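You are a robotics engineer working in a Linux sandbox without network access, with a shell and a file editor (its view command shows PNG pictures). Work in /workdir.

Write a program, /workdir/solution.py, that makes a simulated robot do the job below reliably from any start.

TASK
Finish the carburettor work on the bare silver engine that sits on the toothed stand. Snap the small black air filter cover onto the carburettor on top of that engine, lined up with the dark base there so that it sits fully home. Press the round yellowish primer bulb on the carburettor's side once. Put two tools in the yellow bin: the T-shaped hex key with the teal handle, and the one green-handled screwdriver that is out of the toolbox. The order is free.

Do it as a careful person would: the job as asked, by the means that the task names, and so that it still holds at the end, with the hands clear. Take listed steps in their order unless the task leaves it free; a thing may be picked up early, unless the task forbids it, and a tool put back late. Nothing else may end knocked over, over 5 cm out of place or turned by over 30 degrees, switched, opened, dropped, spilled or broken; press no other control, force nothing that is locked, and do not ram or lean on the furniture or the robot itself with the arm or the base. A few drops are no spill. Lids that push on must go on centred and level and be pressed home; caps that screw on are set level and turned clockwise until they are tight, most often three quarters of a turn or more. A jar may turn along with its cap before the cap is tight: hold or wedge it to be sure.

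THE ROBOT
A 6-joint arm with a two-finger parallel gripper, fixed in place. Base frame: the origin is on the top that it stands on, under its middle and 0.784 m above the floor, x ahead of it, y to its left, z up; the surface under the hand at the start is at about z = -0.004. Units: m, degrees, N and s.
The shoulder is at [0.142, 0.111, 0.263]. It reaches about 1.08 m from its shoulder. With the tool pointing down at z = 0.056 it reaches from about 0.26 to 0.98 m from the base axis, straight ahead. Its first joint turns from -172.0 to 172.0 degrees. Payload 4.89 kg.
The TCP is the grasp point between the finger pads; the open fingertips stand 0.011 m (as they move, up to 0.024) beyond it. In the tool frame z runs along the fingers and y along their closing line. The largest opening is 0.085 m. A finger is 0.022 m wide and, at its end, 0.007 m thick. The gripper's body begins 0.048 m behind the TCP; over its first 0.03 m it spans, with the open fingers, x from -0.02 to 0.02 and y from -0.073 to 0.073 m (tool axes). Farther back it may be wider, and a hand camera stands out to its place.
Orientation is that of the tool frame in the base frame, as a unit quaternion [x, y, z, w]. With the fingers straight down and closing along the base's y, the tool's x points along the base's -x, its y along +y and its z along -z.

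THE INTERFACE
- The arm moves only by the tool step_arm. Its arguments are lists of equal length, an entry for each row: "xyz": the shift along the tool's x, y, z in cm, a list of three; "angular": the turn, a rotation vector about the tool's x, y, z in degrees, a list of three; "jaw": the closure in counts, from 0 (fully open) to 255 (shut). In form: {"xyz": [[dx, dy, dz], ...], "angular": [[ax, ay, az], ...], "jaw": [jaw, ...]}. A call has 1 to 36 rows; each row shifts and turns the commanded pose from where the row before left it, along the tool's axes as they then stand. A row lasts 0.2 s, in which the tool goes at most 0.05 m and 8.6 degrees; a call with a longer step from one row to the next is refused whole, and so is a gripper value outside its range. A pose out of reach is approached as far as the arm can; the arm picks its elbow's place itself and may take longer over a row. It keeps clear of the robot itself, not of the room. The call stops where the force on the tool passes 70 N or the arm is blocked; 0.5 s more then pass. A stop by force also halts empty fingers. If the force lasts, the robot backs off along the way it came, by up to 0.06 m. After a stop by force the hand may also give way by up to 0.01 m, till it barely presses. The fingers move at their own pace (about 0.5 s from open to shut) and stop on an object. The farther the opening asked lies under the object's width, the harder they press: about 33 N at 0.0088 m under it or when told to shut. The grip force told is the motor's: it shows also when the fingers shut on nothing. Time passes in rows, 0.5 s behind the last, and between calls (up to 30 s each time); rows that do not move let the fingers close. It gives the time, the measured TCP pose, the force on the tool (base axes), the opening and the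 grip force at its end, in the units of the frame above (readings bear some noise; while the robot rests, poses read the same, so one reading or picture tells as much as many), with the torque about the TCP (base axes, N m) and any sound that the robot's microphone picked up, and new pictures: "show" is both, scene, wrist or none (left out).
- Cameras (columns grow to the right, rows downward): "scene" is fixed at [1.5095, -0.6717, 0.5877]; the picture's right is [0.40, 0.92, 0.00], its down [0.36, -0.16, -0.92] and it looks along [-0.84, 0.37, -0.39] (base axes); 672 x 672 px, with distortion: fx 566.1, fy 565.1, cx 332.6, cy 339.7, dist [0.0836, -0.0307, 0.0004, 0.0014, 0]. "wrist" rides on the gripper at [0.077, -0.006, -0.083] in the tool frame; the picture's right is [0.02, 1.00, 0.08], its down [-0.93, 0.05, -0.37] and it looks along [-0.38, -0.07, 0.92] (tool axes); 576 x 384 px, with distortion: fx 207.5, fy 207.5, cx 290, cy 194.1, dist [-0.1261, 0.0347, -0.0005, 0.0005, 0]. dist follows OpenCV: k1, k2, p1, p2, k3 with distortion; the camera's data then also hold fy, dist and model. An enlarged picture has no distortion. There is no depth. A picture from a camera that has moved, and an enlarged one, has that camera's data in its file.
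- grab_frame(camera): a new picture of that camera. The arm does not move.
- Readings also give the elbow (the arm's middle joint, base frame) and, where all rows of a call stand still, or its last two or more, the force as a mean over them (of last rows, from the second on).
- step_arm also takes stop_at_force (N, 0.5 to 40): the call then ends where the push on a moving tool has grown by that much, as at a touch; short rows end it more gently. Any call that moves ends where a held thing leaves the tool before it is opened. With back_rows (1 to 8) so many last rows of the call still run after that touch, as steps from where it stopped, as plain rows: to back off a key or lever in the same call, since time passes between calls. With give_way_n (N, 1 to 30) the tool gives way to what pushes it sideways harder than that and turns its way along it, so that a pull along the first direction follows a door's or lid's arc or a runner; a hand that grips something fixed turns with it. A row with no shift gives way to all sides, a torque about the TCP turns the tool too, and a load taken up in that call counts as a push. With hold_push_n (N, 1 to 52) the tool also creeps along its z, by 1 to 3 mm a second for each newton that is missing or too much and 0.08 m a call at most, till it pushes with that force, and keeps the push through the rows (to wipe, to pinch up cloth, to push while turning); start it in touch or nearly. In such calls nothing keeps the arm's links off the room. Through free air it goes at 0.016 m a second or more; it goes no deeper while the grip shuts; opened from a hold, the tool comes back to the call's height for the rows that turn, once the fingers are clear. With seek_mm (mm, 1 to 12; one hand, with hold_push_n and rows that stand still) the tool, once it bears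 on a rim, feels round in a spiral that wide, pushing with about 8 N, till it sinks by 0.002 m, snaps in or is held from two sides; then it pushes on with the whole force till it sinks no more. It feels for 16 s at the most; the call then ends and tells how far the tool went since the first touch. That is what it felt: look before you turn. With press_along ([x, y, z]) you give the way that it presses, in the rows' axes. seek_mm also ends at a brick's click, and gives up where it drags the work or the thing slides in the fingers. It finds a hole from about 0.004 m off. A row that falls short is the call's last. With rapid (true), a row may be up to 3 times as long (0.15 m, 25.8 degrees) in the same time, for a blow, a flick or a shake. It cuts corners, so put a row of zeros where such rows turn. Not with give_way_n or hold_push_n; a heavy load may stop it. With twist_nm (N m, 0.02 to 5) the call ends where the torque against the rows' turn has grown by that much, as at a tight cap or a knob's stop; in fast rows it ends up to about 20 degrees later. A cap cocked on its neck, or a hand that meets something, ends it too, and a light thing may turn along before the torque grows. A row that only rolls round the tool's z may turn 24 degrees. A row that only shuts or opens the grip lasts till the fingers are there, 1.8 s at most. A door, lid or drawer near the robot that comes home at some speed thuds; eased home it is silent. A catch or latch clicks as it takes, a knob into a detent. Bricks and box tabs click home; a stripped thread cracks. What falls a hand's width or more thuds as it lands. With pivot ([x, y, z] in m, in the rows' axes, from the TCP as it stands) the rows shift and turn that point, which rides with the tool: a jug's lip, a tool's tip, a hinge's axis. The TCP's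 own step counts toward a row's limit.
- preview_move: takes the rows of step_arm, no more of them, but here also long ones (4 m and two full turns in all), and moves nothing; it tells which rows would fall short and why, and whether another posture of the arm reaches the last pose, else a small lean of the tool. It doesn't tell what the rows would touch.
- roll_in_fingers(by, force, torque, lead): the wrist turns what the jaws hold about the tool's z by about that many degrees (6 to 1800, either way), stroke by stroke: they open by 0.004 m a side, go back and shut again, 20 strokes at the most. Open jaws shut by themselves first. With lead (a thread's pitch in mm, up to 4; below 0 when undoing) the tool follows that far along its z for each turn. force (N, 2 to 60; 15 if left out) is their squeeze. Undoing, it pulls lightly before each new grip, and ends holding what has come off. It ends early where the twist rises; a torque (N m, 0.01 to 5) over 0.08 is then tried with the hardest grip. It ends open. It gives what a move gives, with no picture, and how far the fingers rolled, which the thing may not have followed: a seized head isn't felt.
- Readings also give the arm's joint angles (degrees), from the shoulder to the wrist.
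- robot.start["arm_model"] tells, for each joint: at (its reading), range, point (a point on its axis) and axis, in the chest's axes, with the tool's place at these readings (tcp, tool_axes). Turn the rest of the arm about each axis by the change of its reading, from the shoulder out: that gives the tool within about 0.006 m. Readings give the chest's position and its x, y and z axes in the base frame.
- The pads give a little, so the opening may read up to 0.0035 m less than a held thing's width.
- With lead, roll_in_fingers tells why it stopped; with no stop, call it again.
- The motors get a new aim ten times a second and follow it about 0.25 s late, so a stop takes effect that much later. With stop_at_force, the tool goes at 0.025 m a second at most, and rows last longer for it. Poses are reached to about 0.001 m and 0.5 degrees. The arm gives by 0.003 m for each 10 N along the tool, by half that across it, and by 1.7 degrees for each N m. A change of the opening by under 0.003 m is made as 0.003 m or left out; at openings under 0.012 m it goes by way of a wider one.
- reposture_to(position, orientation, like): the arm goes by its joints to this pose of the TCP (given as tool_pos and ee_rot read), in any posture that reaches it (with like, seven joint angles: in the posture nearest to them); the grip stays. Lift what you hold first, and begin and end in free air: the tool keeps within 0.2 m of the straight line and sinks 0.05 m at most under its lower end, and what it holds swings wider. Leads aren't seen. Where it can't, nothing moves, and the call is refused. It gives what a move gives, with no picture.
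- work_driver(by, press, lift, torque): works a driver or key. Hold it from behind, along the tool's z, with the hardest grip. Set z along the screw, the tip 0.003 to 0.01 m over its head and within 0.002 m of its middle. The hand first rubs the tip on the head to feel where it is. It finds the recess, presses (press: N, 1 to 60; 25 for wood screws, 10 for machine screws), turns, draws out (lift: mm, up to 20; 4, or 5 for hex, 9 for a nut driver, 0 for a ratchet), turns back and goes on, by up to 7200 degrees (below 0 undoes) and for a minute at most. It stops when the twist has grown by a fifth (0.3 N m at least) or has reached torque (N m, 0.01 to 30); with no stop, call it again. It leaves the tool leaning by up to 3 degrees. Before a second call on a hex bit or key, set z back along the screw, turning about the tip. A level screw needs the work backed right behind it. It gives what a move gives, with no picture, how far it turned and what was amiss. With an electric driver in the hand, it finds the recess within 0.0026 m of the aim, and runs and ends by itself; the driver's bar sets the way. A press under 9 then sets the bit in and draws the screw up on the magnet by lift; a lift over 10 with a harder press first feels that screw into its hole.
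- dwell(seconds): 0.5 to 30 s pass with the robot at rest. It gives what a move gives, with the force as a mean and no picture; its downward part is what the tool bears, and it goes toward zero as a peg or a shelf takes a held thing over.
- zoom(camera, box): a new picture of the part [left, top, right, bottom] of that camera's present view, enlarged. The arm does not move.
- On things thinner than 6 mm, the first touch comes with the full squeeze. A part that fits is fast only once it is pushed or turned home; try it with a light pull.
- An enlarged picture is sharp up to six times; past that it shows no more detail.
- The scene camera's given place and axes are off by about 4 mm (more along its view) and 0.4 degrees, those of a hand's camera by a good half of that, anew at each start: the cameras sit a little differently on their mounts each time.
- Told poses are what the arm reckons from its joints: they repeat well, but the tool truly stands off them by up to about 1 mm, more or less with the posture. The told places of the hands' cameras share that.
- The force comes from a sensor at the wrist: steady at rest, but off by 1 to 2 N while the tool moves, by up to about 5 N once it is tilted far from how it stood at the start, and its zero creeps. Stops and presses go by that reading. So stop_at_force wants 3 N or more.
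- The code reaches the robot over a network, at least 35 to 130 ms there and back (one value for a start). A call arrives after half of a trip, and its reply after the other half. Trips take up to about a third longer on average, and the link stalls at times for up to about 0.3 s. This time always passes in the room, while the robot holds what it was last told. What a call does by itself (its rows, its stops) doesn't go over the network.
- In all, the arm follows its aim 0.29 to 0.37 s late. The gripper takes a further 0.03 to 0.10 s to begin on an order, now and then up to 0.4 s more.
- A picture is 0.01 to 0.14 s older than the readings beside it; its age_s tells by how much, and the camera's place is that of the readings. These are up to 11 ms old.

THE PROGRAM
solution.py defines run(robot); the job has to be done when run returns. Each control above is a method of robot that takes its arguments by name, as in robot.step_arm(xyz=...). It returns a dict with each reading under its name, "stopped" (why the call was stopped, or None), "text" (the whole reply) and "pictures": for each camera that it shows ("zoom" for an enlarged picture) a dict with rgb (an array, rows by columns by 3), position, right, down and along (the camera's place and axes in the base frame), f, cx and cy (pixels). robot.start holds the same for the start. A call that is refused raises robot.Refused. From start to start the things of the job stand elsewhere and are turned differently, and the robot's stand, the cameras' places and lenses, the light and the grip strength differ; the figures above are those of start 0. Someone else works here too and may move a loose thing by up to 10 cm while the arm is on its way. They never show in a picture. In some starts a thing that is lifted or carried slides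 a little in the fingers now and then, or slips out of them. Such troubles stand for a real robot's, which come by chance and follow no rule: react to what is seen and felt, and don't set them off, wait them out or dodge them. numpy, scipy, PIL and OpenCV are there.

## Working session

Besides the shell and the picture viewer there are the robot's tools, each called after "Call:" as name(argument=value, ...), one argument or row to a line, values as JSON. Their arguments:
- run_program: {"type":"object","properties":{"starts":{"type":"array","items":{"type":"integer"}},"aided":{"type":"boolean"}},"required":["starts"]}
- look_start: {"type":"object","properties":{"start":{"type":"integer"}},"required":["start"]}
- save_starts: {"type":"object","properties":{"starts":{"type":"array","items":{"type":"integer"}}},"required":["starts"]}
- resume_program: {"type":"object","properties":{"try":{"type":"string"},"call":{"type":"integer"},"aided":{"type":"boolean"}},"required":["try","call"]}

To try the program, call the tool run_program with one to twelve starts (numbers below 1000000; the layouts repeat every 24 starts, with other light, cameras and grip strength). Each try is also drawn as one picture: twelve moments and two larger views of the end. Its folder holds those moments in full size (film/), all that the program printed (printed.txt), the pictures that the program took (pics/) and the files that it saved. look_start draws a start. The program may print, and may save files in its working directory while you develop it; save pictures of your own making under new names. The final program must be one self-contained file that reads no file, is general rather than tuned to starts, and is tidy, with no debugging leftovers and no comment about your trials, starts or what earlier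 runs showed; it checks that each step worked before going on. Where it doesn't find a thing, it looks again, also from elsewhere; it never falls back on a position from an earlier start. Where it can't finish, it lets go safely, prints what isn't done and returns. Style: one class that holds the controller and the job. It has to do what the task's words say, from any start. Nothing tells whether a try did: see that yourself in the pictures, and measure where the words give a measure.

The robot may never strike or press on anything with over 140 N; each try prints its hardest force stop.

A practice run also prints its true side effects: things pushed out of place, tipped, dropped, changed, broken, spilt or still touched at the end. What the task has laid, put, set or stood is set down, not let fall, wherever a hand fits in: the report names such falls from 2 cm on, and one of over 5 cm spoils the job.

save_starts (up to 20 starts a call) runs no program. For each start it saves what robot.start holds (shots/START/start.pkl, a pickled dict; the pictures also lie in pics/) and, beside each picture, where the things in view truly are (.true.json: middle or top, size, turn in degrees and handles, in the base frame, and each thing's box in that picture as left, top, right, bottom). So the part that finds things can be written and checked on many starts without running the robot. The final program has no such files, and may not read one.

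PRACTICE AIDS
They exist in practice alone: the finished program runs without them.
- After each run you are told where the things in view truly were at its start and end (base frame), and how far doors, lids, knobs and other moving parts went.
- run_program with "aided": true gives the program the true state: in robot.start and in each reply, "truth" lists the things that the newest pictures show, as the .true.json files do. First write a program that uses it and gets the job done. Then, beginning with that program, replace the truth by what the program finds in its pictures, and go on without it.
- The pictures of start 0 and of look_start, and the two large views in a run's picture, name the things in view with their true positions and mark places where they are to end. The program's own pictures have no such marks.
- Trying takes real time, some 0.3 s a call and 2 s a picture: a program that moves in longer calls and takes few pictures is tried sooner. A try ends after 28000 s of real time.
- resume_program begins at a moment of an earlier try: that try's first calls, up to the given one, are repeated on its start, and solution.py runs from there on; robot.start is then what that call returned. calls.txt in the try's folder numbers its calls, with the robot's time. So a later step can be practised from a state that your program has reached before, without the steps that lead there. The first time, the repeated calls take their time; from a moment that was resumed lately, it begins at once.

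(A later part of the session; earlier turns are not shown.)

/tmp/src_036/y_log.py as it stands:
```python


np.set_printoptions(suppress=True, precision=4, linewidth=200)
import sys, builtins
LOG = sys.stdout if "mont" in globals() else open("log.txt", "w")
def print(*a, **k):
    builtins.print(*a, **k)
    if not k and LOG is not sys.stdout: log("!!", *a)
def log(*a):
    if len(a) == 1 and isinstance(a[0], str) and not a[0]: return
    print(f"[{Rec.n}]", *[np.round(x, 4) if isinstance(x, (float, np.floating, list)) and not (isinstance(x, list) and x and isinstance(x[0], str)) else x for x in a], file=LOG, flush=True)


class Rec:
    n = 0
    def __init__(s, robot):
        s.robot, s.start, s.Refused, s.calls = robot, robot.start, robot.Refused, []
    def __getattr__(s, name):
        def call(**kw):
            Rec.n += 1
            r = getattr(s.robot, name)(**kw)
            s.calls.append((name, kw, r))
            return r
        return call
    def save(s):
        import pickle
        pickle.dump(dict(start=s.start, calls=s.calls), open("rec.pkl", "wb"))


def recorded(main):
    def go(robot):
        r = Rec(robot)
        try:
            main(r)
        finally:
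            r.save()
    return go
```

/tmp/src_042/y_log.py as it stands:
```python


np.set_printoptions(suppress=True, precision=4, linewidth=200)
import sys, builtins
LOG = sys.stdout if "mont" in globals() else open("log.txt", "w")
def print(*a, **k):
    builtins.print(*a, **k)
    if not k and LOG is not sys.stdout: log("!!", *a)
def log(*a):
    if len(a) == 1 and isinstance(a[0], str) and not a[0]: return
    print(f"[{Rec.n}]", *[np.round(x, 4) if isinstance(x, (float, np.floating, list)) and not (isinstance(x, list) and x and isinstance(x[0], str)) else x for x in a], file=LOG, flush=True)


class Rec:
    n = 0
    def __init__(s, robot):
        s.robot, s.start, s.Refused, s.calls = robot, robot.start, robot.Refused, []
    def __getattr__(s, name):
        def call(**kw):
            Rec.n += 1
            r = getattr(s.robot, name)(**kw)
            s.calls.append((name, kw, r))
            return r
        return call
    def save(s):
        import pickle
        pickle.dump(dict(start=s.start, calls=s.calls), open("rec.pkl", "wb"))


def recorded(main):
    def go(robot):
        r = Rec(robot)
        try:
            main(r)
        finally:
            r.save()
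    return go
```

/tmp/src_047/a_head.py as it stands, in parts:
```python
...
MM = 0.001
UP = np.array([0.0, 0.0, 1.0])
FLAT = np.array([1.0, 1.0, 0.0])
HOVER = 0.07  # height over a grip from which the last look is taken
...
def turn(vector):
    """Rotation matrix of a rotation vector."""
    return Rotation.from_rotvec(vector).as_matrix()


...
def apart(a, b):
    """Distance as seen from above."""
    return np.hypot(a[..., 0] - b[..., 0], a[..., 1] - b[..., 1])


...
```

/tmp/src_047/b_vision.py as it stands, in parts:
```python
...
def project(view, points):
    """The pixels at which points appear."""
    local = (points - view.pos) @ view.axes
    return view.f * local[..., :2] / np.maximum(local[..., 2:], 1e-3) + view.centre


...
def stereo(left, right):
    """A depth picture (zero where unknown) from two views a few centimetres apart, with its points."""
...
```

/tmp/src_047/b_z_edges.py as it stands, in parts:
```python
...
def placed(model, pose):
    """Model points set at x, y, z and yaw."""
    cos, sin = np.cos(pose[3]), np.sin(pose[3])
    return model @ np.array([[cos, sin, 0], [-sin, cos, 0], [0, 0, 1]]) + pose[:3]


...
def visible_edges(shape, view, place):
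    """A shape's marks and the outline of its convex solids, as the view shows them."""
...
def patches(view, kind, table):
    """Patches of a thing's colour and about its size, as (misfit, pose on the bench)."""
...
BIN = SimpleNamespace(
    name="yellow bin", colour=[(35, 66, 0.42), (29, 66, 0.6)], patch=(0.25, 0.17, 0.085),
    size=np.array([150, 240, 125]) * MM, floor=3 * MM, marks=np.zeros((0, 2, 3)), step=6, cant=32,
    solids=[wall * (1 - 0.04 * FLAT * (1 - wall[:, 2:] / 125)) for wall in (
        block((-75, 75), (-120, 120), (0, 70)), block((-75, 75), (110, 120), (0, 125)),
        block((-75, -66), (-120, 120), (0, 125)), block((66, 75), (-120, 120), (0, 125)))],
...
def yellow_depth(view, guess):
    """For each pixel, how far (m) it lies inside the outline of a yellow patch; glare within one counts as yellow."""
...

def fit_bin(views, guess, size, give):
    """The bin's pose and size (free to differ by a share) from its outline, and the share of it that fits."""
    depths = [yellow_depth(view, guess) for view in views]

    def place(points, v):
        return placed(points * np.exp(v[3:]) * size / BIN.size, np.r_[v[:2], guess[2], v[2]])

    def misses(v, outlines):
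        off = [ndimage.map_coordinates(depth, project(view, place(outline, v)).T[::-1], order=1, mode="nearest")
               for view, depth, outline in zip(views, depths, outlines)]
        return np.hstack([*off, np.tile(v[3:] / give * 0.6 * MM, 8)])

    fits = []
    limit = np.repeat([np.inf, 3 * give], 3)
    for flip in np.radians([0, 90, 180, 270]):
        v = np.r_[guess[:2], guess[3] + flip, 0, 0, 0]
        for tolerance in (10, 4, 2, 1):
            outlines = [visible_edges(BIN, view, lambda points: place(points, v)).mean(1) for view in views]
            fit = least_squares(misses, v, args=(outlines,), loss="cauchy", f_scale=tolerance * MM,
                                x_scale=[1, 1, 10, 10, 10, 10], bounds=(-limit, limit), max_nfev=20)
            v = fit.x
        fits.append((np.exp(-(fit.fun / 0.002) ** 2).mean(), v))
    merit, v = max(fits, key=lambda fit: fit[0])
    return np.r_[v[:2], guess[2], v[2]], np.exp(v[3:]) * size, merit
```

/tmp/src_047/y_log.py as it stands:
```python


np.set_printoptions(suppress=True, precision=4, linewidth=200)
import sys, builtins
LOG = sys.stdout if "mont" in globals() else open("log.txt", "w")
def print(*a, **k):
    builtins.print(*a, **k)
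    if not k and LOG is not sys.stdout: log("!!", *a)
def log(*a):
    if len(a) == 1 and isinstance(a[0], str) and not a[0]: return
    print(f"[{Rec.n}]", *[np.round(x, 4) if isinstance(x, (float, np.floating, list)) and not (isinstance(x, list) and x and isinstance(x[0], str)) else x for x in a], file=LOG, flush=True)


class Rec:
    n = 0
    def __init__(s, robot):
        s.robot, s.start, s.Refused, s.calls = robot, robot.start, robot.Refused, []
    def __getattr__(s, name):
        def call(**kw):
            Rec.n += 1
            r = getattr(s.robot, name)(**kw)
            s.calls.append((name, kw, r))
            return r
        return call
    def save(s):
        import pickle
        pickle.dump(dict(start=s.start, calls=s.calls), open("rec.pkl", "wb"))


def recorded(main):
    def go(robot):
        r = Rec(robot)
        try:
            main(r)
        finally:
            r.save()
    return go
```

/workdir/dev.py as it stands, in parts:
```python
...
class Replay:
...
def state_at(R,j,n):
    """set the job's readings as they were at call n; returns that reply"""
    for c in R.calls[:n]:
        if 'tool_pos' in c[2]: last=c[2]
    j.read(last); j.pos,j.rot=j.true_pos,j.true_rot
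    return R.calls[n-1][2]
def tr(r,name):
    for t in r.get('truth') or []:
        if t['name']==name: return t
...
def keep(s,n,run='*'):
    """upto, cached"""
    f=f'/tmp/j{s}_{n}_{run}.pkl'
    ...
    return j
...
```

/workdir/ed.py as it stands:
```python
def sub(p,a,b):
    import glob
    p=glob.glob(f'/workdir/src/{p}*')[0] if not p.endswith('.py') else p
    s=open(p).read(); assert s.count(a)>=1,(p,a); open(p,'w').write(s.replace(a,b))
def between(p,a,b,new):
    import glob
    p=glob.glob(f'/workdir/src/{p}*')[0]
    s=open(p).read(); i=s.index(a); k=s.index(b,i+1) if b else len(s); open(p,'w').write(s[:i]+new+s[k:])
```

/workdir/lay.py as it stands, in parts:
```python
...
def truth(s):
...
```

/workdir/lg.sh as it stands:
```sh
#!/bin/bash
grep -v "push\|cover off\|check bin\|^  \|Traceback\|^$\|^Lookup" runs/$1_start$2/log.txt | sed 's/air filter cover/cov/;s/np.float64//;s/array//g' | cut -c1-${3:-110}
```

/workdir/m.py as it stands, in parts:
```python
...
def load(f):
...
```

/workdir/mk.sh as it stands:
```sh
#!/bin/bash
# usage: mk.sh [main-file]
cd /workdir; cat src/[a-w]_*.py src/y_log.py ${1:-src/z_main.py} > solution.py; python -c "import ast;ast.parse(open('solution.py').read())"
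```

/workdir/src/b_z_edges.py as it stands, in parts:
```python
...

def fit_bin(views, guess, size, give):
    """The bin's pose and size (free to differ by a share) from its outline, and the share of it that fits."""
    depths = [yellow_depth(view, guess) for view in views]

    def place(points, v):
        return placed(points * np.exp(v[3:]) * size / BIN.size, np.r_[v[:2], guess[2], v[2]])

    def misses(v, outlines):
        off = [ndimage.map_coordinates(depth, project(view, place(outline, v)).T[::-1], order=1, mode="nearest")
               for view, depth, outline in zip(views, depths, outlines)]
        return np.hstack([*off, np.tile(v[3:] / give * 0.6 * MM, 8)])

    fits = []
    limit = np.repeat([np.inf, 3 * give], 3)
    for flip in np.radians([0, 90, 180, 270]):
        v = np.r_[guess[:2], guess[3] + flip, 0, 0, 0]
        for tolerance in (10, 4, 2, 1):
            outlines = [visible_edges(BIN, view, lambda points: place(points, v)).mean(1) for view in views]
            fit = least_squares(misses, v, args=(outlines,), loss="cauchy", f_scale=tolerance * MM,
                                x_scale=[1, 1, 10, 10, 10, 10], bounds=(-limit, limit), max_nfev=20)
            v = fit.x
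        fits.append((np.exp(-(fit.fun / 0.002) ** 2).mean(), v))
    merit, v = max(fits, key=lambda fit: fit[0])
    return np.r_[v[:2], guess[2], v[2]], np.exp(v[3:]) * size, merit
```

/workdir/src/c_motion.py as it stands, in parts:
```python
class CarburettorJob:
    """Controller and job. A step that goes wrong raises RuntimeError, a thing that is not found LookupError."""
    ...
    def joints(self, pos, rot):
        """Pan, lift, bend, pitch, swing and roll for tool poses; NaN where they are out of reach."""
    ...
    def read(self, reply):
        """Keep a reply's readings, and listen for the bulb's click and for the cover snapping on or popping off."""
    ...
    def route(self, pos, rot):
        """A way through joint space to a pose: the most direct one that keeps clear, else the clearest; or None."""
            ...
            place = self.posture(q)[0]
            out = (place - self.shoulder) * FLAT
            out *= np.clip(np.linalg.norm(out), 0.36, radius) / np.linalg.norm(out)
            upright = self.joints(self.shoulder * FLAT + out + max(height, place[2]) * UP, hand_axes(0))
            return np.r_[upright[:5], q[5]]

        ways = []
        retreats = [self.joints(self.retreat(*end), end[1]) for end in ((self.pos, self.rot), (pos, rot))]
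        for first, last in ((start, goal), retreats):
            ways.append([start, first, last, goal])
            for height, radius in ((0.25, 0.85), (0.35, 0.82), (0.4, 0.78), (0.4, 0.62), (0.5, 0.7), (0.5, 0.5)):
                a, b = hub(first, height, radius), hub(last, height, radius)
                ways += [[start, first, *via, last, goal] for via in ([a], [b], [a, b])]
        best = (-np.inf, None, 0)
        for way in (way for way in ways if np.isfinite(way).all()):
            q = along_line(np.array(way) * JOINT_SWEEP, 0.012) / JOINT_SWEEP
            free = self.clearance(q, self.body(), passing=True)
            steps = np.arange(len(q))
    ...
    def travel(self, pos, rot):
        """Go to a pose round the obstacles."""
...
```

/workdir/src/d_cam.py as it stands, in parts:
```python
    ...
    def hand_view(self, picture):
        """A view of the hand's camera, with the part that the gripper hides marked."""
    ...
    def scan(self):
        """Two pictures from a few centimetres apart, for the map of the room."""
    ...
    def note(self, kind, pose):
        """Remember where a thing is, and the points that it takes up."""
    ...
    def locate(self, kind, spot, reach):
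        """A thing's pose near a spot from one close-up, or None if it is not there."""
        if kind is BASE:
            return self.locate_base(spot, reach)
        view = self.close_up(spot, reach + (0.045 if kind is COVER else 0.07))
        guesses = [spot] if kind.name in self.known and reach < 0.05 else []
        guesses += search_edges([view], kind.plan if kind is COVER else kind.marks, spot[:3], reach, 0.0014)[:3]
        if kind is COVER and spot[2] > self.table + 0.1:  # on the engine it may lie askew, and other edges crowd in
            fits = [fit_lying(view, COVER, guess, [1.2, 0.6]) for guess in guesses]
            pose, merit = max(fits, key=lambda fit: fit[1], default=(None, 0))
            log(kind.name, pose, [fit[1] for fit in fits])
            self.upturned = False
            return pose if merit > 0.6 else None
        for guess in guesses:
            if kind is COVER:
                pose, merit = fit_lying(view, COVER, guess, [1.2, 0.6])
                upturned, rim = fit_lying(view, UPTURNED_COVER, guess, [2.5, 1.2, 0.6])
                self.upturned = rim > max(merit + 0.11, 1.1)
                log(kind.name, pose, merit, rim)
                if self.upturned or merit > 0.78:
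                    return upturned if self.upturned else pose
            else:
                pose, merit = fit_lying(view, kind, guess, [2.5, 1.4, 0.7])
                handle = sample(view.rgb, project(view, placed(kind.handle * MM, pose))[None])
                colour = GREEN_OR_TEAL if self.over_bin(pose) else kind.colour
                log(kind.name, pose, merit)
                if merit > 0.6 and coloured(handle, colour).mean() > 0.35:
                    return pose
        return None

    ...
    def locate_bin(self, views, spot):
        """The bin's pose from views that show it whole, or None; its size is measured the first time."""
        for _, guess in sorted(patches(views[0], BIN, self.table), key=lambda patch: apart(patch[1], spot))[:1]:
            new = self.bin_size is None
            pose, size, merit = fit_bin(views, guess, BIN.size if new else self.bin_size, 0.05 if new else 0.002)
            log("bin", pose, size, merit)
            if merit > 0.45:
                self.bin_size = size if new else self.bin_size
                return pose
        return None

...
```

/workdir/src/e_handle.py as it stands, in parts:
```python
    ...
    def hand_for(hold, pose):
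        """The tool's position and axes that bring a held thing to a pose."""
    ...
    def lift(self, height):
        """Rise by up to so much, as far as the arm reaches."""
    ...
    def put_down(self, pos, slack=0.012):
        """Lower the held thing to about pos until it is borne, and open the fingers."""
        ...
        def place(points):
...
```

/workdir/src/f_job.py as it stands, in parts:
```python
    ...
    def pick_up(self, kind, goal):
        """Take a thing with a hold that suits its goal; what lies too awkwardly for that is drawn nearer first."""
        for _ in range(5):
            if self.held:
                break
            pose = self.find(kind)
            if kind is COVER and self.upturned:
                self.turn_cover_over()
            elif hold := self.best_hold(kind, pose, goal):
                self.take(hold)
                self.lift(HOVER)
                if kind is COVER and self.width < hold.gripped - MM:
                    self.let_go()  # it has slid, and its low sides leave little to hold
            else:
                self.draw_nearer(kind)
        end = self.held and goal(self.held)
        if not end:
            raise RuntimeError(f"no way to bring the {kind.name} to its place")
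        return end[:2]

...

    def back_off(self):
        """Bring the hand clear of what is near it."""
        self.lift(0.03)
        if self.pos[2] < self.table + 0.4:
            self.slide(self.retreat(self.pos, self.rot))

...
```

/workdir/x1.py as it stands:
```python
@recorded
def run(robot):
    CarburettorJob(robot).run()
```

```bash
cd /workdir && cat > binv.py <<'EOF'
exec(open('dev.py').read())
import re
def pairs(s,run,first=True):
    R=Replay(s,run); j=CarburettorJob(R); t=open(glob.glob(f'runs/{run}_start{s}/log.txt')[0]).read()
    m=re.search(r'mount \[(.*?)\]',t); tb=re.search(r'table (\S+) (\S+)',t)
    if not m or not tb: return
    j.mount=np.array(m[1].split(),float)/1000; j.table=float(tb[2]); j.mount[:3]+=(float(tb[1])-j.table)*j.eye_axes[2]
    for m in re.finditer(r'\[(\d+)\] bin \[(.*?)\] \[(.*?)\] (\S+)',t):
        n=int(m[1])
        if R.calls[n-3][0]!='grab_frame': continue
        V=[]
        for k in (n-2,n):
            r=state_at(R,j,k); V.append(j.hand_view(r['pictures']['wrist']))
        T=next((tr(c[2],'parts bin') for c in R.calls[n-1::-1] if tr(c[2],'parts bin')),None) or tr(R.start,'parts bin')
        yield SimpleNamespace(s=s,n=n,V=V,table=j.table,truth=T,pose=np.array(m[2].split(),float),size=np.array(m[3].split(),float),merit=float(m[4]))
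        if first: return
def draw(p,pose,size):
    ims=[]
    for v in p.V[:1]:
        im=v.rgb[...,::-1].copy(); place=lambda P: placed(P*size/BIN.size,pose)
        for q in project(v,place(visible_edges(BIN,v,place).mean(1))).astype(int): cv2.circle(im,tuple(q),1,(0,0,255),-1)
        d=yellow_depth(v,pose); ims+=[im,np.uint8(v.rgb[...,::-1]*np.where(d>0,1,0.25)[...,None])]
    return np.hstack(ims)
if __name__=='__main__':
    out=[]
    for s in (215,162):
        p=next(pairs(s,'048')); print(p.truth); out.append(draw(p,p.pose,p.size))
    cv2.imwrite('v/a.png',np.vstack(out))
EOF
python binv.py; for f in runs/04*/log.txt; do grep -m1 "\] bin \[" $f | awk '{print $NF}'; done | sort -n | head -20 | tr '\n' ' '
```

```text
{'name': 'parts bin', 'centre': [0.647, -0.835, 0.066], 'size': [0.139, 0.238, 0.135], 'yaw': 89.0, 'tilt': 0, 'foot_top_z': [-0.002, 0.133], 'handles': [[0.763, -0.837, 0.068]]}
{'name': 'parts bin', 'centre': [0.099, -0.329, 0.05], 'size': [0.149, 0.241, 0.115], 'yaw': 83.0, 'tilt': 0, 'foot_top_z': [-0.008, 0.108], 'handles': [[0.216, -0.344, 0.052]]}
0.5228 0.5278 0.5483 0.6125 0.6349 0.6407 0.6505 0.6636 0.6698 0.687 0.7053 0.7169 0.7235 0.7249 0.7296 0.7344 0.7376 0.7456 0.7523 0.7616 
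```

View /workdir/v/a.png

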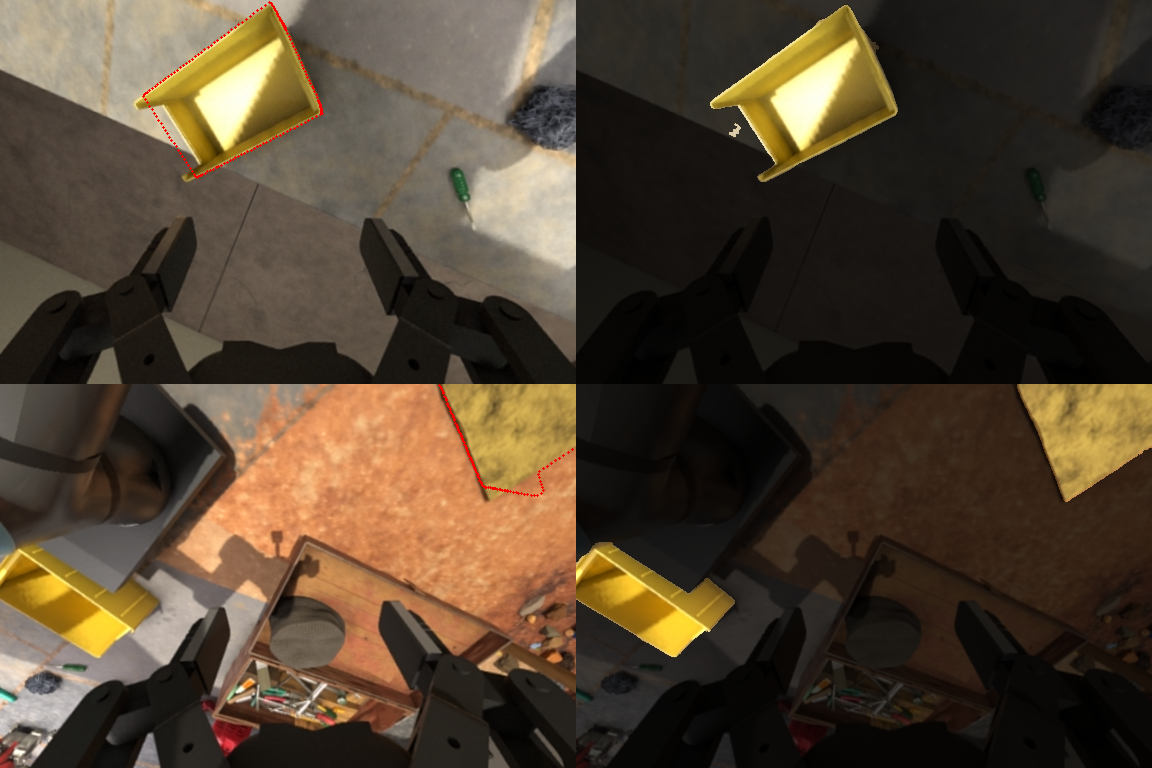

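```bash
cd /workdir && cat > binset.py <<'EOF'
__name__='x'; exec(open('binv.py').read())
out=[]; seen=set()
for f in sorted(glob.glob('runs/0[34]*_start*/rec.pkl'))[::-1]:
    run,s=re.search(r'runs/(\d+)_start(\d+)',f).groups(); s=int(s)
    if s in seen or int(run)<31: continue
    try:
        P=list(pairs(s,run,False))
    except Exception as e: print(f,e); continue
    if P: seen.add(s); out+=P[:1]+[p for p in P[1:2] if s%3==0]
pickle.dump(out,open('/tmp/binset.pkl','wb')); print(len(out))
S=np.array([p.truth['size'] for p in out]); print(S.min(0),S.max(0),S.mean(0),np.log(S).std(0))
for p in out:
    e=(p.pose[:2]-p.truth['centre'][:2])*1000; ds=(p.size-p.truth['size'])*1000; dy=(np.degrees(p.pose[3])-p.truth['yaw']+180)%360-180
    if p.merit<0.68 or np.hypot(*e)>6 or abs(ds).max()>9: print(p.s,p.s%24,p.n,p.merit,e.round(),ds.round(),round(dy))
EOF
time python binset.py
```

```text
runs/046_start119/rec.pkl 'wrist'
runs/044_start94/rec.pkl 'scene'
runs/036_start55/rec.pkl 'wrist'
runs/035_start55/rec.pkl 'wrist'
runs/034_start55/rec.pkl 'wrist'
runs/033_start55/rec.pkl 'wrist'
runs/032_start55/rec.pkl 'wrist'
89
[0.139 0.222 0.115] [0.162 0.254 0.135] [0.1482 0.2395 0.1246] [0.0472 0.0372 0.0584]
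215 23 56 0.6349 [-14.   3.] [ -3. -30.  10.] -180
162 18 49 0.5278 [304. 851.] [-5.  6. -7.] 6
162 18 98 0.3821 [368. 909.] [-5.  6. -7.] -84
103 7 64 0.6698 [2. 1.] [-6. -4.  1.] 0
98 2 56 0.5228 [-1. -2.] [-2. -3.  5.] 0
118 22 64 0.6636 [ 2. -3.] [-3. -0. -6.] -1
101 5 53 0.8731 [-2.  0.] [ 4.  7. -9.] 0
93 21 57 0.6407 [-0.  2.] [-4. -2.  4.] 0
88 16 55 0.6505 [-5. -2.] [-7. -7. 11.] 0
84 12 98 0.5732 [-1.  1.] [-1.  2. -3.] 0
74 2 57 0.5483 [-1. -2.] [ 1.  0. -2.] 0
66 18 150 0.6521 [1. 2.] [ 1. -0.  2.] -1
64 16 64 0.6616 [-2. -2.] [-1. -1.  3.] 0
60 12 90 0.6192 [-1.  1.] [-1.  2. -1.] 0
54 6 66 0.5916 [-2. -1.] [-2. -3.  5.] 0
real	0m10.413s
user	0m4.928s
sys	0m3.064s
```

```bash
cd /workdir && cat > bint.py <<'EOF'
__name__='x'; exec(open('binv.py').read())
D=pickle.load(open('/tmp/binset.pkl','rb'))
import inspect
src=open('src/b_z_edges.py').read(); src=src[src.index('def fit_bin'):].replace('def fit_bin','def fit_all').replace("    merit, v = max(fits","    return fits\n    merit, v = max(fits"); exec(src)
out=[]
for p in D:
    if (p.s,p.n) in ((215,56),(98,56),(74,57),(54,66),(88,55)):
        g=sorted(patches(p.V[0],BIN,p.table),key=lambda q:apart(q[1],np.array(p.truth['centre'])))[0][1]
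        F=fit_all(p.V,g,BIN.size,0.05)
        print(p.s,p.truth['size'],[(round(m,2),round((np.degrees(v[2])-p.truth['yaw'])%360),(np.exp(v[3:])*BIN.size).round(3).tolist()) for m,v in F])
        out.append(cv2.resize(draw(p,np.r_[p.truth['centre'][:2],p.table,np.radians(p.truth['yaw'])],np.array(p.truth['size'])),None,fx=1,fy=1))
cv2.imwrite('v/a.png',np.vstack(out[:3]))
EOF
python bint.py
```

```text
215 [0.139, 0.238, 0.135] [(np.float64(0.63), 180, [0.136, 0.207, 0.145]), (np.float64(0.45), 271, [0.174, 0.207, 0.145]), (np.float64(0.62), 0, [0.135, 0.235, 0.145]), (np.float64(0.31), 91, [0.174, 0.207, 0.145])]
98 [0.145, 0.222, 0.123] [(np.float64(0.49), 180, [0.148, 0.207, 0.122]), (np.float64(0.27), 272, [0.167, 0.207, 0.108]), (np.float64(0.52), 360, [0.143, 0.219, 0.127]), (np.float64(0.41), 93, [0.141, 0.207, 0.108])]
88 [0.154, 0.252, 0.118] [(np.float64(0.65), 360, [0.147, 0.245, 0.129]), (np.float64(0.42), 91, [0.164, 0.207, 0.11]), (np.float64(0.58), 180, [0.152, 0.249, 0.122]), (np.float64(0.44), 271, [0.165, 0.207, 0.108])]
74 [0.145, 0.222, 0.123] [(np.float64(0.46), 180, [0.146, 0.207, 0.118]), (np.float64(0.34), 273, [0.172, 0.207, 0.108]), (np.float64(0.55), 360, [0.146, 0.222, 0.121]), (np.float64(0.35), 93, [0.173, 0.207, 0.108])]
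54 [0.154, 0.251, 0.133] [(np.float64(0.59), 360, [0.152, 0.248, 0.138]), (np.float64(0.23), 91, [0.174, 0.207, 0.108]), (np.float64(0.52), 180, [0.153, 0.267, 0.137]), (np.float64(0.27), 273, [0.165, 0.207, 0.108])]
```

View /workdir/v/a.png

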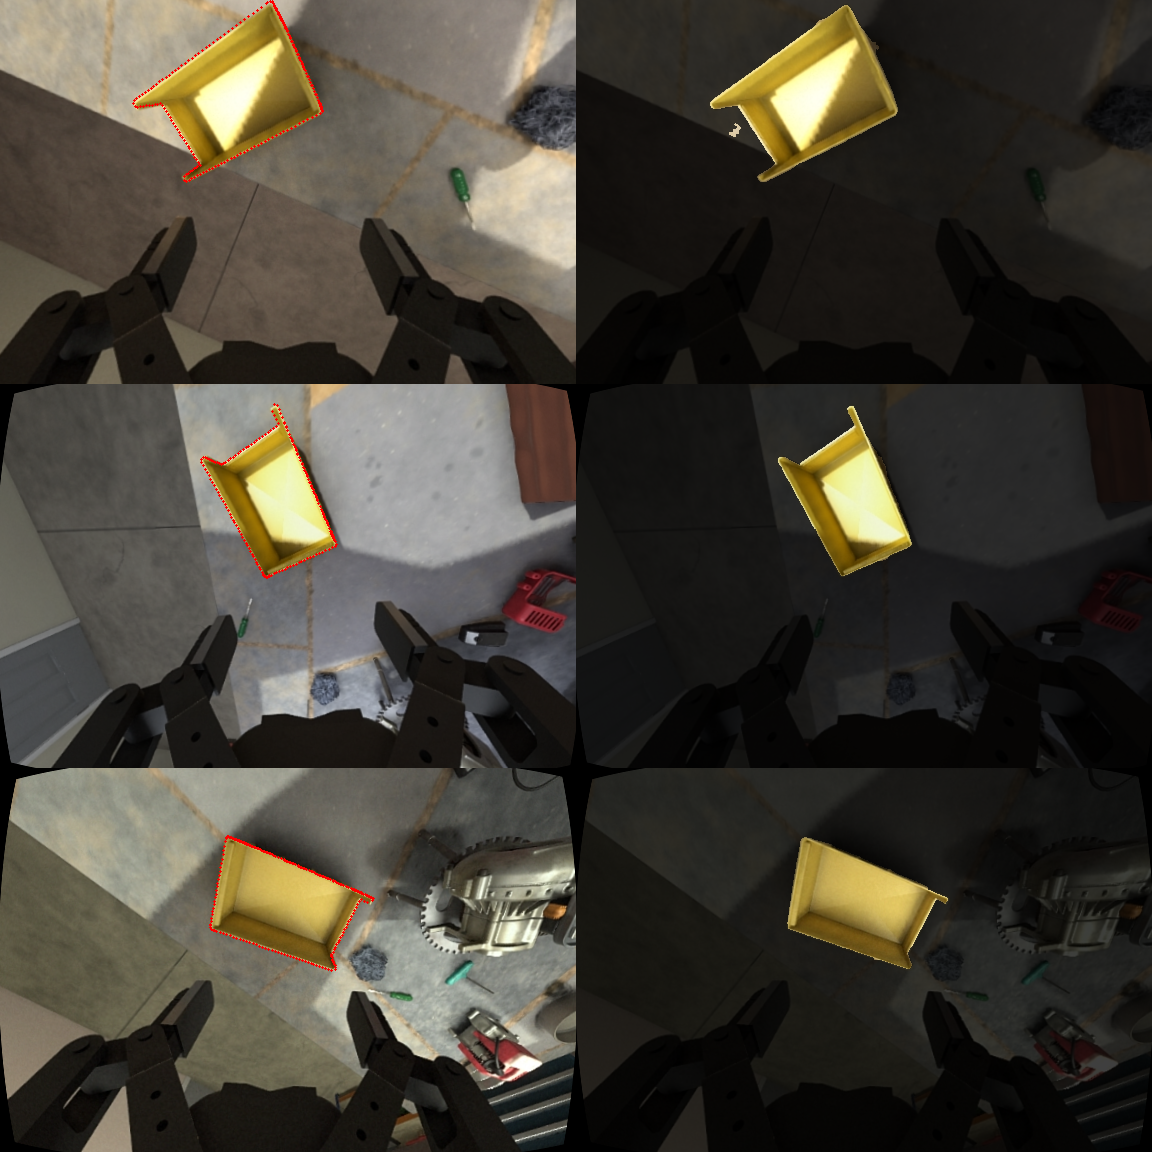

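```bash
cd /workdir && python - <<'EOF'
from ed import *
sub('b_z','limit = np.repeat([np.inf, 3 * give], 3)','limit = np.repeat([np.inf, 2.2 * give], 3)')
EOF
cat > bint.py <<'EOF'
__name__='x'; exec(open('binv.py').read())
D=pickle.load(open('/tmp/binset.pkl','rb'))+list(pairs(162,'048',False))[2:12]
src=open('src/b_z_edges.py').read(); src=src[src.index('def fit_bin'):].replace('def fit_bin','def fit_all').replace("    merit, v = max(fits","    return fits\n    merit, v = max(fits"); src=re.sub(r"fits.append\(\(.*, v\)\)","fits.append((fit.fun[:-24], v))",src); exec(src)
out=[]
for p in D:
    G=sorted(patches(p.V[0],BIN,p.table),key=lambda q:apart(q[1],p.pose))
    F=fit_all(p.V,G[0][1],BIN.size,0.05)
    sc=stereo(*p.V[::1 if (p.V[1].pos-p.V[0].pos)@p.V[0].axes[:,0]>0 else -1])
    out.append((p.s,p.n,p.truth,p.table,F,sc.points))
pickle.dump(out,open('/tmp/binfits.pkl','wb'))
EOF
time python bint.py; cat > bint2.py <<'EOF'
exec(open('dev.py').read())
O=pickle.load(open('/tmp/binfits.pkl','rb'))
for sig in (0.002,0.004,0.006,0.008):
    good=[];marg=[];false=[];err=[];rim=[];frim=[]
    for s,n,T,table,F,P in O:
        m=[np.exp(-(f/sig)**2).mean() for f,v in F]; ok=[np.cos(v[2]-np.radians(T['yaw']))>0.9 for f,v in F]
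        v=F[np.argmax(m)][1]; size=np.exp(v[3:])*BIN.size; pose=np.r_[v[:2],table,v[2]]
        top=placed(BIN.walls[BIN.walls[:,2]>100]*MM*size/BIN.size,pose); r=np.mean(cKDTree(P).query(top)[0]<0.025)
        if s==162: false.append(max(m)); frim.append(r); continue
        g=max([a for a,b in zip(m,ok) if b],default=0); good.append(g); marg.append(g-max(a for a,b in zip(m,ok) if not b)); err.append(np.r_[v[:2]-T['centre'][:2],size-T['size']]); rim.append(r)
    print(sig,'good',np.sort(good)[:6].round(2),'margin',np.sort(marg)[:6].round(2),'false',np.sort(false)[::-1][:4].round(2),(abs(np.array(err)).max(0)*1000).round())
print(np.sort(rim)[:8],np.sort(frim))
EOF
python bint2.py
```

```text
0.002 good [0.51 0.53 0.58 0.6  0.62 0.62] margin [-0.02  0.01  0.05  0.07  0.07  0.08] false [0.5  0.46 0.42 0.36] [10.  4.  7. 23. 11.]
0.004 good [0.66 0.67 0.73 0.75 0.78 0.8 ] margin [0.01 0.04 0.07 0.08 0.09 0.1 ] false [0.64 0.64 0.49 0.49] [ 5.  4.  7.  9. 11.]
0.006 good [0.75 0.78 0.78 0.84 0.87 0.88] margin [0.02 0.04 0.07 0.08 0.08 0.09] false [0.72 0.7  0.6  0.58] [ 5.  4.  7.  9. 11.]
0.008 good [0.82 0.83 0.85 0.89 0.92 0.92] margin [0.02 0.04 0.06 0.06 0.07 0.07] false [0.79 0.74 0.68 0.65] [ 5.  4.  7.  9. 11.]
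[0.4802 0.5644 0.8094 0.8094 0.8564 0.8564 0.8614 0.8713] [0.     0.     0.     0.     0.     0.     0.     0.     0.     0.     0.     0.5594]
real	0m45.647s
user	0m43.858s
sys	0m2.361s
```

```bash
cd /workdir && cat > bint2.py <<'EOF'
exec(open('dev.py').read())
O=pickle.load(open('/tmp/binfits.pkl','rb'))
rows=[]
for s,n,T,table,F,P in O:
    m=np.array([np.exp(-(f/0.005)**2).mean() for f,v in F]); ok=np.array([np.cos(v[2]-np.radians(T['yaw']))>0.9 for f,v in F]); t=cKDTree(P)
    r=np.array([np.mean(t.query(placed(BIN.walls[BIN.walls[:,2]>100]*MM*np.exp(v[3:]),np.r_[v[:2],table,v[2]]))[0]<0.025) for f,v in F])
    c=m+0.3*r
    if s==162: print('false',c.max().round(2),end='; '); continue
    rows.append((round(c[ok].max()-c[~ok].max(),2),s,n,m.round(2),r.round(2),ok*1,c.max().round(2)))
print()
for r in sorted(rows,key=lambda r:r[0])[:8]: print(*r)
print(sorted(r[-1] for r in rows)[:5])
EOF
python bint2.py
```

```text
false 0.68; false 0.54; false 0.53; false 0.37; false 0.47; false 0.4; false 0.32; false 0.42; false 0.69; false 0.4; false 0.54; false 0.52; 
0.06 215 56 [0.84 0.61 0.85 0.51] [0.84 0.67 1.   0.44] [0 0 1 0] 1.15
0.11 74 57 [0.64 0.45 0.71 0.47] [0.84 0.39 0.98 0.63] [0 0 1 0] 1.0
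0.12 98 56 [0.65 0.37 0.73 0.41] [0.86 0.35 1.   0.59] [0 0 1 0] 1.03
0.12 94 67 [0.9  0.48 0.95 0.43] [0.75 0.42 1.   0.5 ] [0 0 1 0] 1.25
0.13 60 90 [0.78 0.21 0.87 0.41] [0.83 0.44 0.95 0.33] [0 0 1 0] 1.15
0.14 84 98 [0.74 0.48 0.84 0.42] [0.82 0.56 0.97 0.34] [0 0 1 0] 1.13
0.14 72 91 [0.97 0.2  0.84 0.44] [0.96 0.66 0.91 0.42] [1 0 0 0] 1.25
0.15 95 64 [0.82 0.36 0.96 0.33] [0.94 0.58 1.   0.51] [0 0 1 0] 1.26
[np.float64(1.0), np.float64(1.03), np.float64(1.05), np.float64(1.07), np.float64(1.07)]
```

```bash
cd /workdir && python - <<'EOF'
from ed import *
sub('b_z','''def fit_bin(views, guess, size, give):
    """The bin's pose and size (free to differ by a share) from its outline, and the share of it that fits."""
''','''def fit_bin(views, scan, guess, size, give):
    """The bin's pose and size (free to differ by a share), and how well its outline and the scan of its rim fit."""
''')
sub('b_z','''        fits.append((np.exp(-(fit.fun / 0.002) ** 2).mean(), v))
''','''        rim = cKDTree(scan.points).query(place(BIN.walls[BIN.walls[:, 2] > 100] * MM, v))[0] < 0.025
        fits.append((np.exp(-(fit.fun[:-24] / 0.005) ** 2).mean() + 0.5 * rim.mean(), v))
''')
between('d_','            new = self.bin_size is None','                return pose\n        return None\n\n    def find','''            new = self.bin_size is None
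            size, give = (BIN.size, 0.05) if new else (self.bin_size, 0.002)
            pose, size, merit = fit_bin(views, self.scans[-1], guess, size, give)
            log("bin", pose, size, merit)
            if merit > 0.92:
                self.bin_size = size if new else self.bin_size
''')
between('f_','''        if self.held:
            pos, rot = self.hand_for(self.held, self.sources''','    def back_off','''        if hold := self.held:
            source = self.sources[hold.kind.name]
            pos, rot = self.hand_for(hold, source)
            if back := self.route(pos + HOVER * UP, rot) is not None:
                self.travel(pos + HOVER * UP, rot)
            self.put_down(self.pos * FLAT + pos * UP, slack=np.inf)
            if back:
                self.note(hold.kind, source)
            self.lift(HOVER)

''')
EOF
./lg.sh 048 239 125 | sed -n 7,45p | grep -v "cov \["; grep "check bin" runs/048_start239/log.txt; python chk.py 048 | grep -v "!!\|Error"
```

```text
[43] bulb True 8.4585 0.0077 0.0
[50] bin [ 0.6474 -0.8337 -0.0008  1.5556] [0.1369 0.2333 0.1345] 0.7971
[50] plan hex key 1.5 None
[51] !! Trying again: stopped on the way: the arm fell short.
[52] plan hex key 1.5 None
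[57] hex key [ 0.1857 -0.2614 -0.0008  1.1393] 1.1295
[62] screwdriver [ 0.38   -0.4885 -0.0008  1.5454] 1.2269
[76] bin [ 0.6474 -0.834  -0.0008  1.5561] [0.1368 0.2334 0.1345] 0.7952
[76] shift yellow bin 12 ((1.0), ([-0.1532,  0.1286,  0.    ]))
[82] bin [ 0.6468 -0.8348 -0.0008  1.556 ] [0.1369 0.2347 0.1345] 0.739
[82] !! Trying again: the yellow bin seems to have been moved.
[84] plan hex key 1.5 None
[88] bin [ 0.6464 -0.8351 -0.0008  1.5551] [0.1371 0.2347 0.1346] 0.7356
[88] shift yellow bin 12 ((1.0), ([-0.1532,  0.1286,  0.    ]))
[98] gripped yellow bin 0.0027 [-1.59 -0.15  0.89] 30.1 [-0.0002  0.0004 -0.0013]
[109] bin [ 0.5448 -0.7096 -0.0008  1.5665] [0.1371 0.2341 0.1346] 0.7914
[114] hex key [ 0.1855 -0.2608 -0.0008  1.1297] 1.0793
[114] plan hex key 1.1779 ((0.20494777262508182), ([-0.028 ,  0.    ,  0.0255]), ([ 0., -0., -1.]))
[116] hex key [ 0.1855 -0.2633 -0.0008  1.1688] 0.9818
[123] gripped hex key 0.0044 [-0.05  0.44  0.36] 31.0 [ 0.0001 -0.0003 -0.0002]
[124] berth [-0.0025 -0.0209  0.0285] 60.0 [ 0.  0. -1.]
[134] put down hex key [ 0.002  -0.002   0.0008] [-1.45  2.39  6.51]
[142] bin [ 0.5453 -0.7109 -0.0008  1.5682] [0.1368 0.2347 0.1345] 0.7795
[143] hex key [ 0.5417 -0.7007  0.0022  2.616 ] 1.5945
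[143] plan screwdriver 1.4787 ((0.12566370614359174), ([-0.0332,  0.    ,  0.0267]), ([-0.1045, -0.    , -0.9945]))
[148] screwdriver [ 0.3798 -0.4892 -0.0008  1.5484] 1.2802
[148] plan screwdriver 1.4787 ((0.12566370614359174), ([-0.0332,  0.    ,  0.0267]), ([-0.1045, -0.    , -0.9945]))
[150] screwdriver [ 0.3796 -0.4882 -0.0008  1.5479] 1.2242
[157] gripped screwdriver 0.0189 [-0.01  0.07  0.14] 34.9 [ 0.0003  0.     -0.    ]
[158] berth [-0.0042  0.0648  0.0295] -120.8998 [-0.165  -0.076  -0.9834]
[167] put down screwdriver [ 0.0012 -0.0032  0.0023] [-0.02  0.51  6.02]
[175] bin [ 0.5483 -0.7089 -0.0008  1.5706] [0.1361 0.2347 0.1345] 0.6735
[176] screwdriver [ 0.5077 -0.7365  0.0023 -0.5312] 1.2968
[180] bin [ 0.5485 -0.7086 -0.0008  1.5708] [0.1361 0.2347 0.1344] 0.6784
[180] astray [-0.0979  0.1265  0.      0.0158]
[78] check bin 255 0.4549 0.4863
[90] check bin 256 0.4492 0.4727
[126] check bin 90 1.0 1.0
[160] check bin 62 0.9355 0.9355
[182] check bin 255 0.4784 0.5255
[194] check bin 256 0.4414 0.4648
048_start107 220 {'key': [10, 6, 12], 'drv': [-22, 45, 12]} 51:click 216:snap | F29 ['197:stopped in row 16: the force']
048_start108 164 {'key': [-12, -9, 12], 'drv': [7, -54, 12]} 56:click 158:snap | F20 
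048_start138 210 {'key': [-18, -18, 13], 'drv': [6, 24, 12]} 49:click 208:snap | F22 
048_start143 250 {'key': [11, -27, 14], 'drv': [-16, -40, 19]} 49:click 246:snap | F20 
048_start162 499 {'key': [-601, 64, 9], 'drv': [889, -201, 13]} 42:click 389:snap | F25 ['190:stopped in row 8: the force ', '308:stopped in row 4: the held t', '331:stopped in row 15: the force']
048_start167 302 {'key': [13, -29, 14], 'drv': [-26, -34, 19]} 42:click 300:snap | F23 
048_start215 525 {'key': [3, 34, 11], 'drv': [1, 31, 20]} 49:click 435:snap | F23 ['79:stopped in row 16: the force', '90:stopped in row 16: the force', '181:stopped in row 32: the force', '186:stopped in row 32: the force', '221:stopped in row 32: the force', '226:stopped in row 32: the force', '231:stopped in row 32: the force', '377:stopped in row 4: the held t', '483:stopped in row 33: the force']
048_start239 274 {'key': [10, 6, 14], 'drv': [-26, 38, 13]} 43:click 270:snap | F21 
```

```bash
cd /workdir && python - <<'EOF'
exec(open('dev.py').read())
R=Replay(239,'048')
for i in (49,51,52):
    n,k,r=R.calls[i-1]; print(i,n,len(k['xyz']),r['text'][:600].replace('\n',' | '))
j=keep(239,50,'048'); n,k,r=R.calls[50]
p,Q=j.pos.copy(),j.rot.copy()
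for a,(d,w) in enumerate(zip(k['xyz'],k['angular'])):
    p=p+Q@np.array(d)/100; Q=Q@turn(np.radians(w))
    if a%5==0 or a>33: print(a,p,np.degrees(j.joints(p,Q)).round())
EOF
```

```text
49 step_arm 3 clock: 86.0 | tool_pos: [0.5384, -0.7709, 0.3572] | ee_rot: [0.921, -0.336, 0.162, 0.115] | contact_force: [-0.4, -0.9, 0.3] | mean force: [-0.36, -1.34, 0.24] | wrist_torque: [0.13, -0.06, 0.08] | width: 0.0852 | gripper_force: 0.1 | joint angles: [-68.0, 48.3, 0.0, 42.2, 112.9, 85.1, 153.0] | elbow: [0.1851, -0.2922, 0.5461] | joints allow a turn about the tool's z of: [20.0, -320.0] | chest position: [-0.0001, 0.0002, 0.2631] | chest axes: [[1.0, 0.0, 0.0], [0.0, 1.0, 0.0], [0.0, 0.0, 1.0]]
51 step_arm 29 clock: 92.3 | tool_pos: [0.306, -0.2831, 0.4908] | ee_rot: [0.842, -0.539, 0.0, 0.002] | contact_force: [0.3, 0.6, 0.0] | wrist_torque: [-0.08, 0.03, 0.03] | width: 0.0852 | gripper_force: 0.0 | joint angles: [-69.8, -18.7, 0.0, 98.9, 80.4, 90.2, 175.4] | elbow: [0.019, 0.1311, 0.6648] | out of reach, approached as far as the arm can: row 17 (row 17: joint 6 at its end (1 is at the shoulder); short by 0.011 m and 1.0 degrees) | joints allow a turn about the tool's z of: [0.0, -350.0] | chest position: [-0.0001, 0.0003, 0.2631] | chest axes: [[1.0, 0.0001, 0.0], [-0.0001, 1.0, 0.0], [0.0, 0.0, 1.0]]
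52 step_arm 2 clock: 93.3 | tool_pos: [0.3062, -0.283, 0.5212] | ee_rot: [0.842, -0.539, 0.0, 0.002] | contact_force: [-0.1, 0.6, -0.5] | wrist_torque: [-0.09, -0.03, -0.01] | width: 0.0852 | gripper_force: 0.0 | joint angles: [-69.8, -17.9, 0.0, 93.8, 76.1, 90.2, 175.4] | elbow: [0.021, 0.1251, 0.667] | joints allow a turn about the tool's z of: [0.0, -350.0] | chest position: [-0.0001, 0.0002, 0.2631] | chest axes: [[1.0, 0.0, 0.0], [0.0, 1.0, 0.0], [0.0, 0.0, 1.0]]
0 [ 0.5326 -0.7724  0.371 ] [-68.  42.  41.  22.   5. 153.]
5 [ 0.4449 -0.7002  0.4926] [-72.  52.  35.  11.   3. 150.]
10 [ 0.371  -0.5003  0.5351] [-71.  77.  62.   0.  -0. 159.]
15 [ 0.3104 -0.2921  0.5096] [-70. 107.  95.   0.  -0. 175.]
20 [ 0.3137 -0.2928  0.3075] [-65. 105. 125.   4.  -7. 177.]
25 [ 0.1798 -0.273   0.208 ] [-87. 116. 149.   9.  -7. 153.]
```

```bash
cd /workdir && python - <<'EOF'
from ed import *
sub('c_','''        for first, last in ((start, goal), retreats):
''','''        for first, last in ((start, goal), np.clip(retreats, -2.96, 2.96)):  # within the range of the roll
''')
EOF
./mk.sh x1.py
```

```text
(no output)
```

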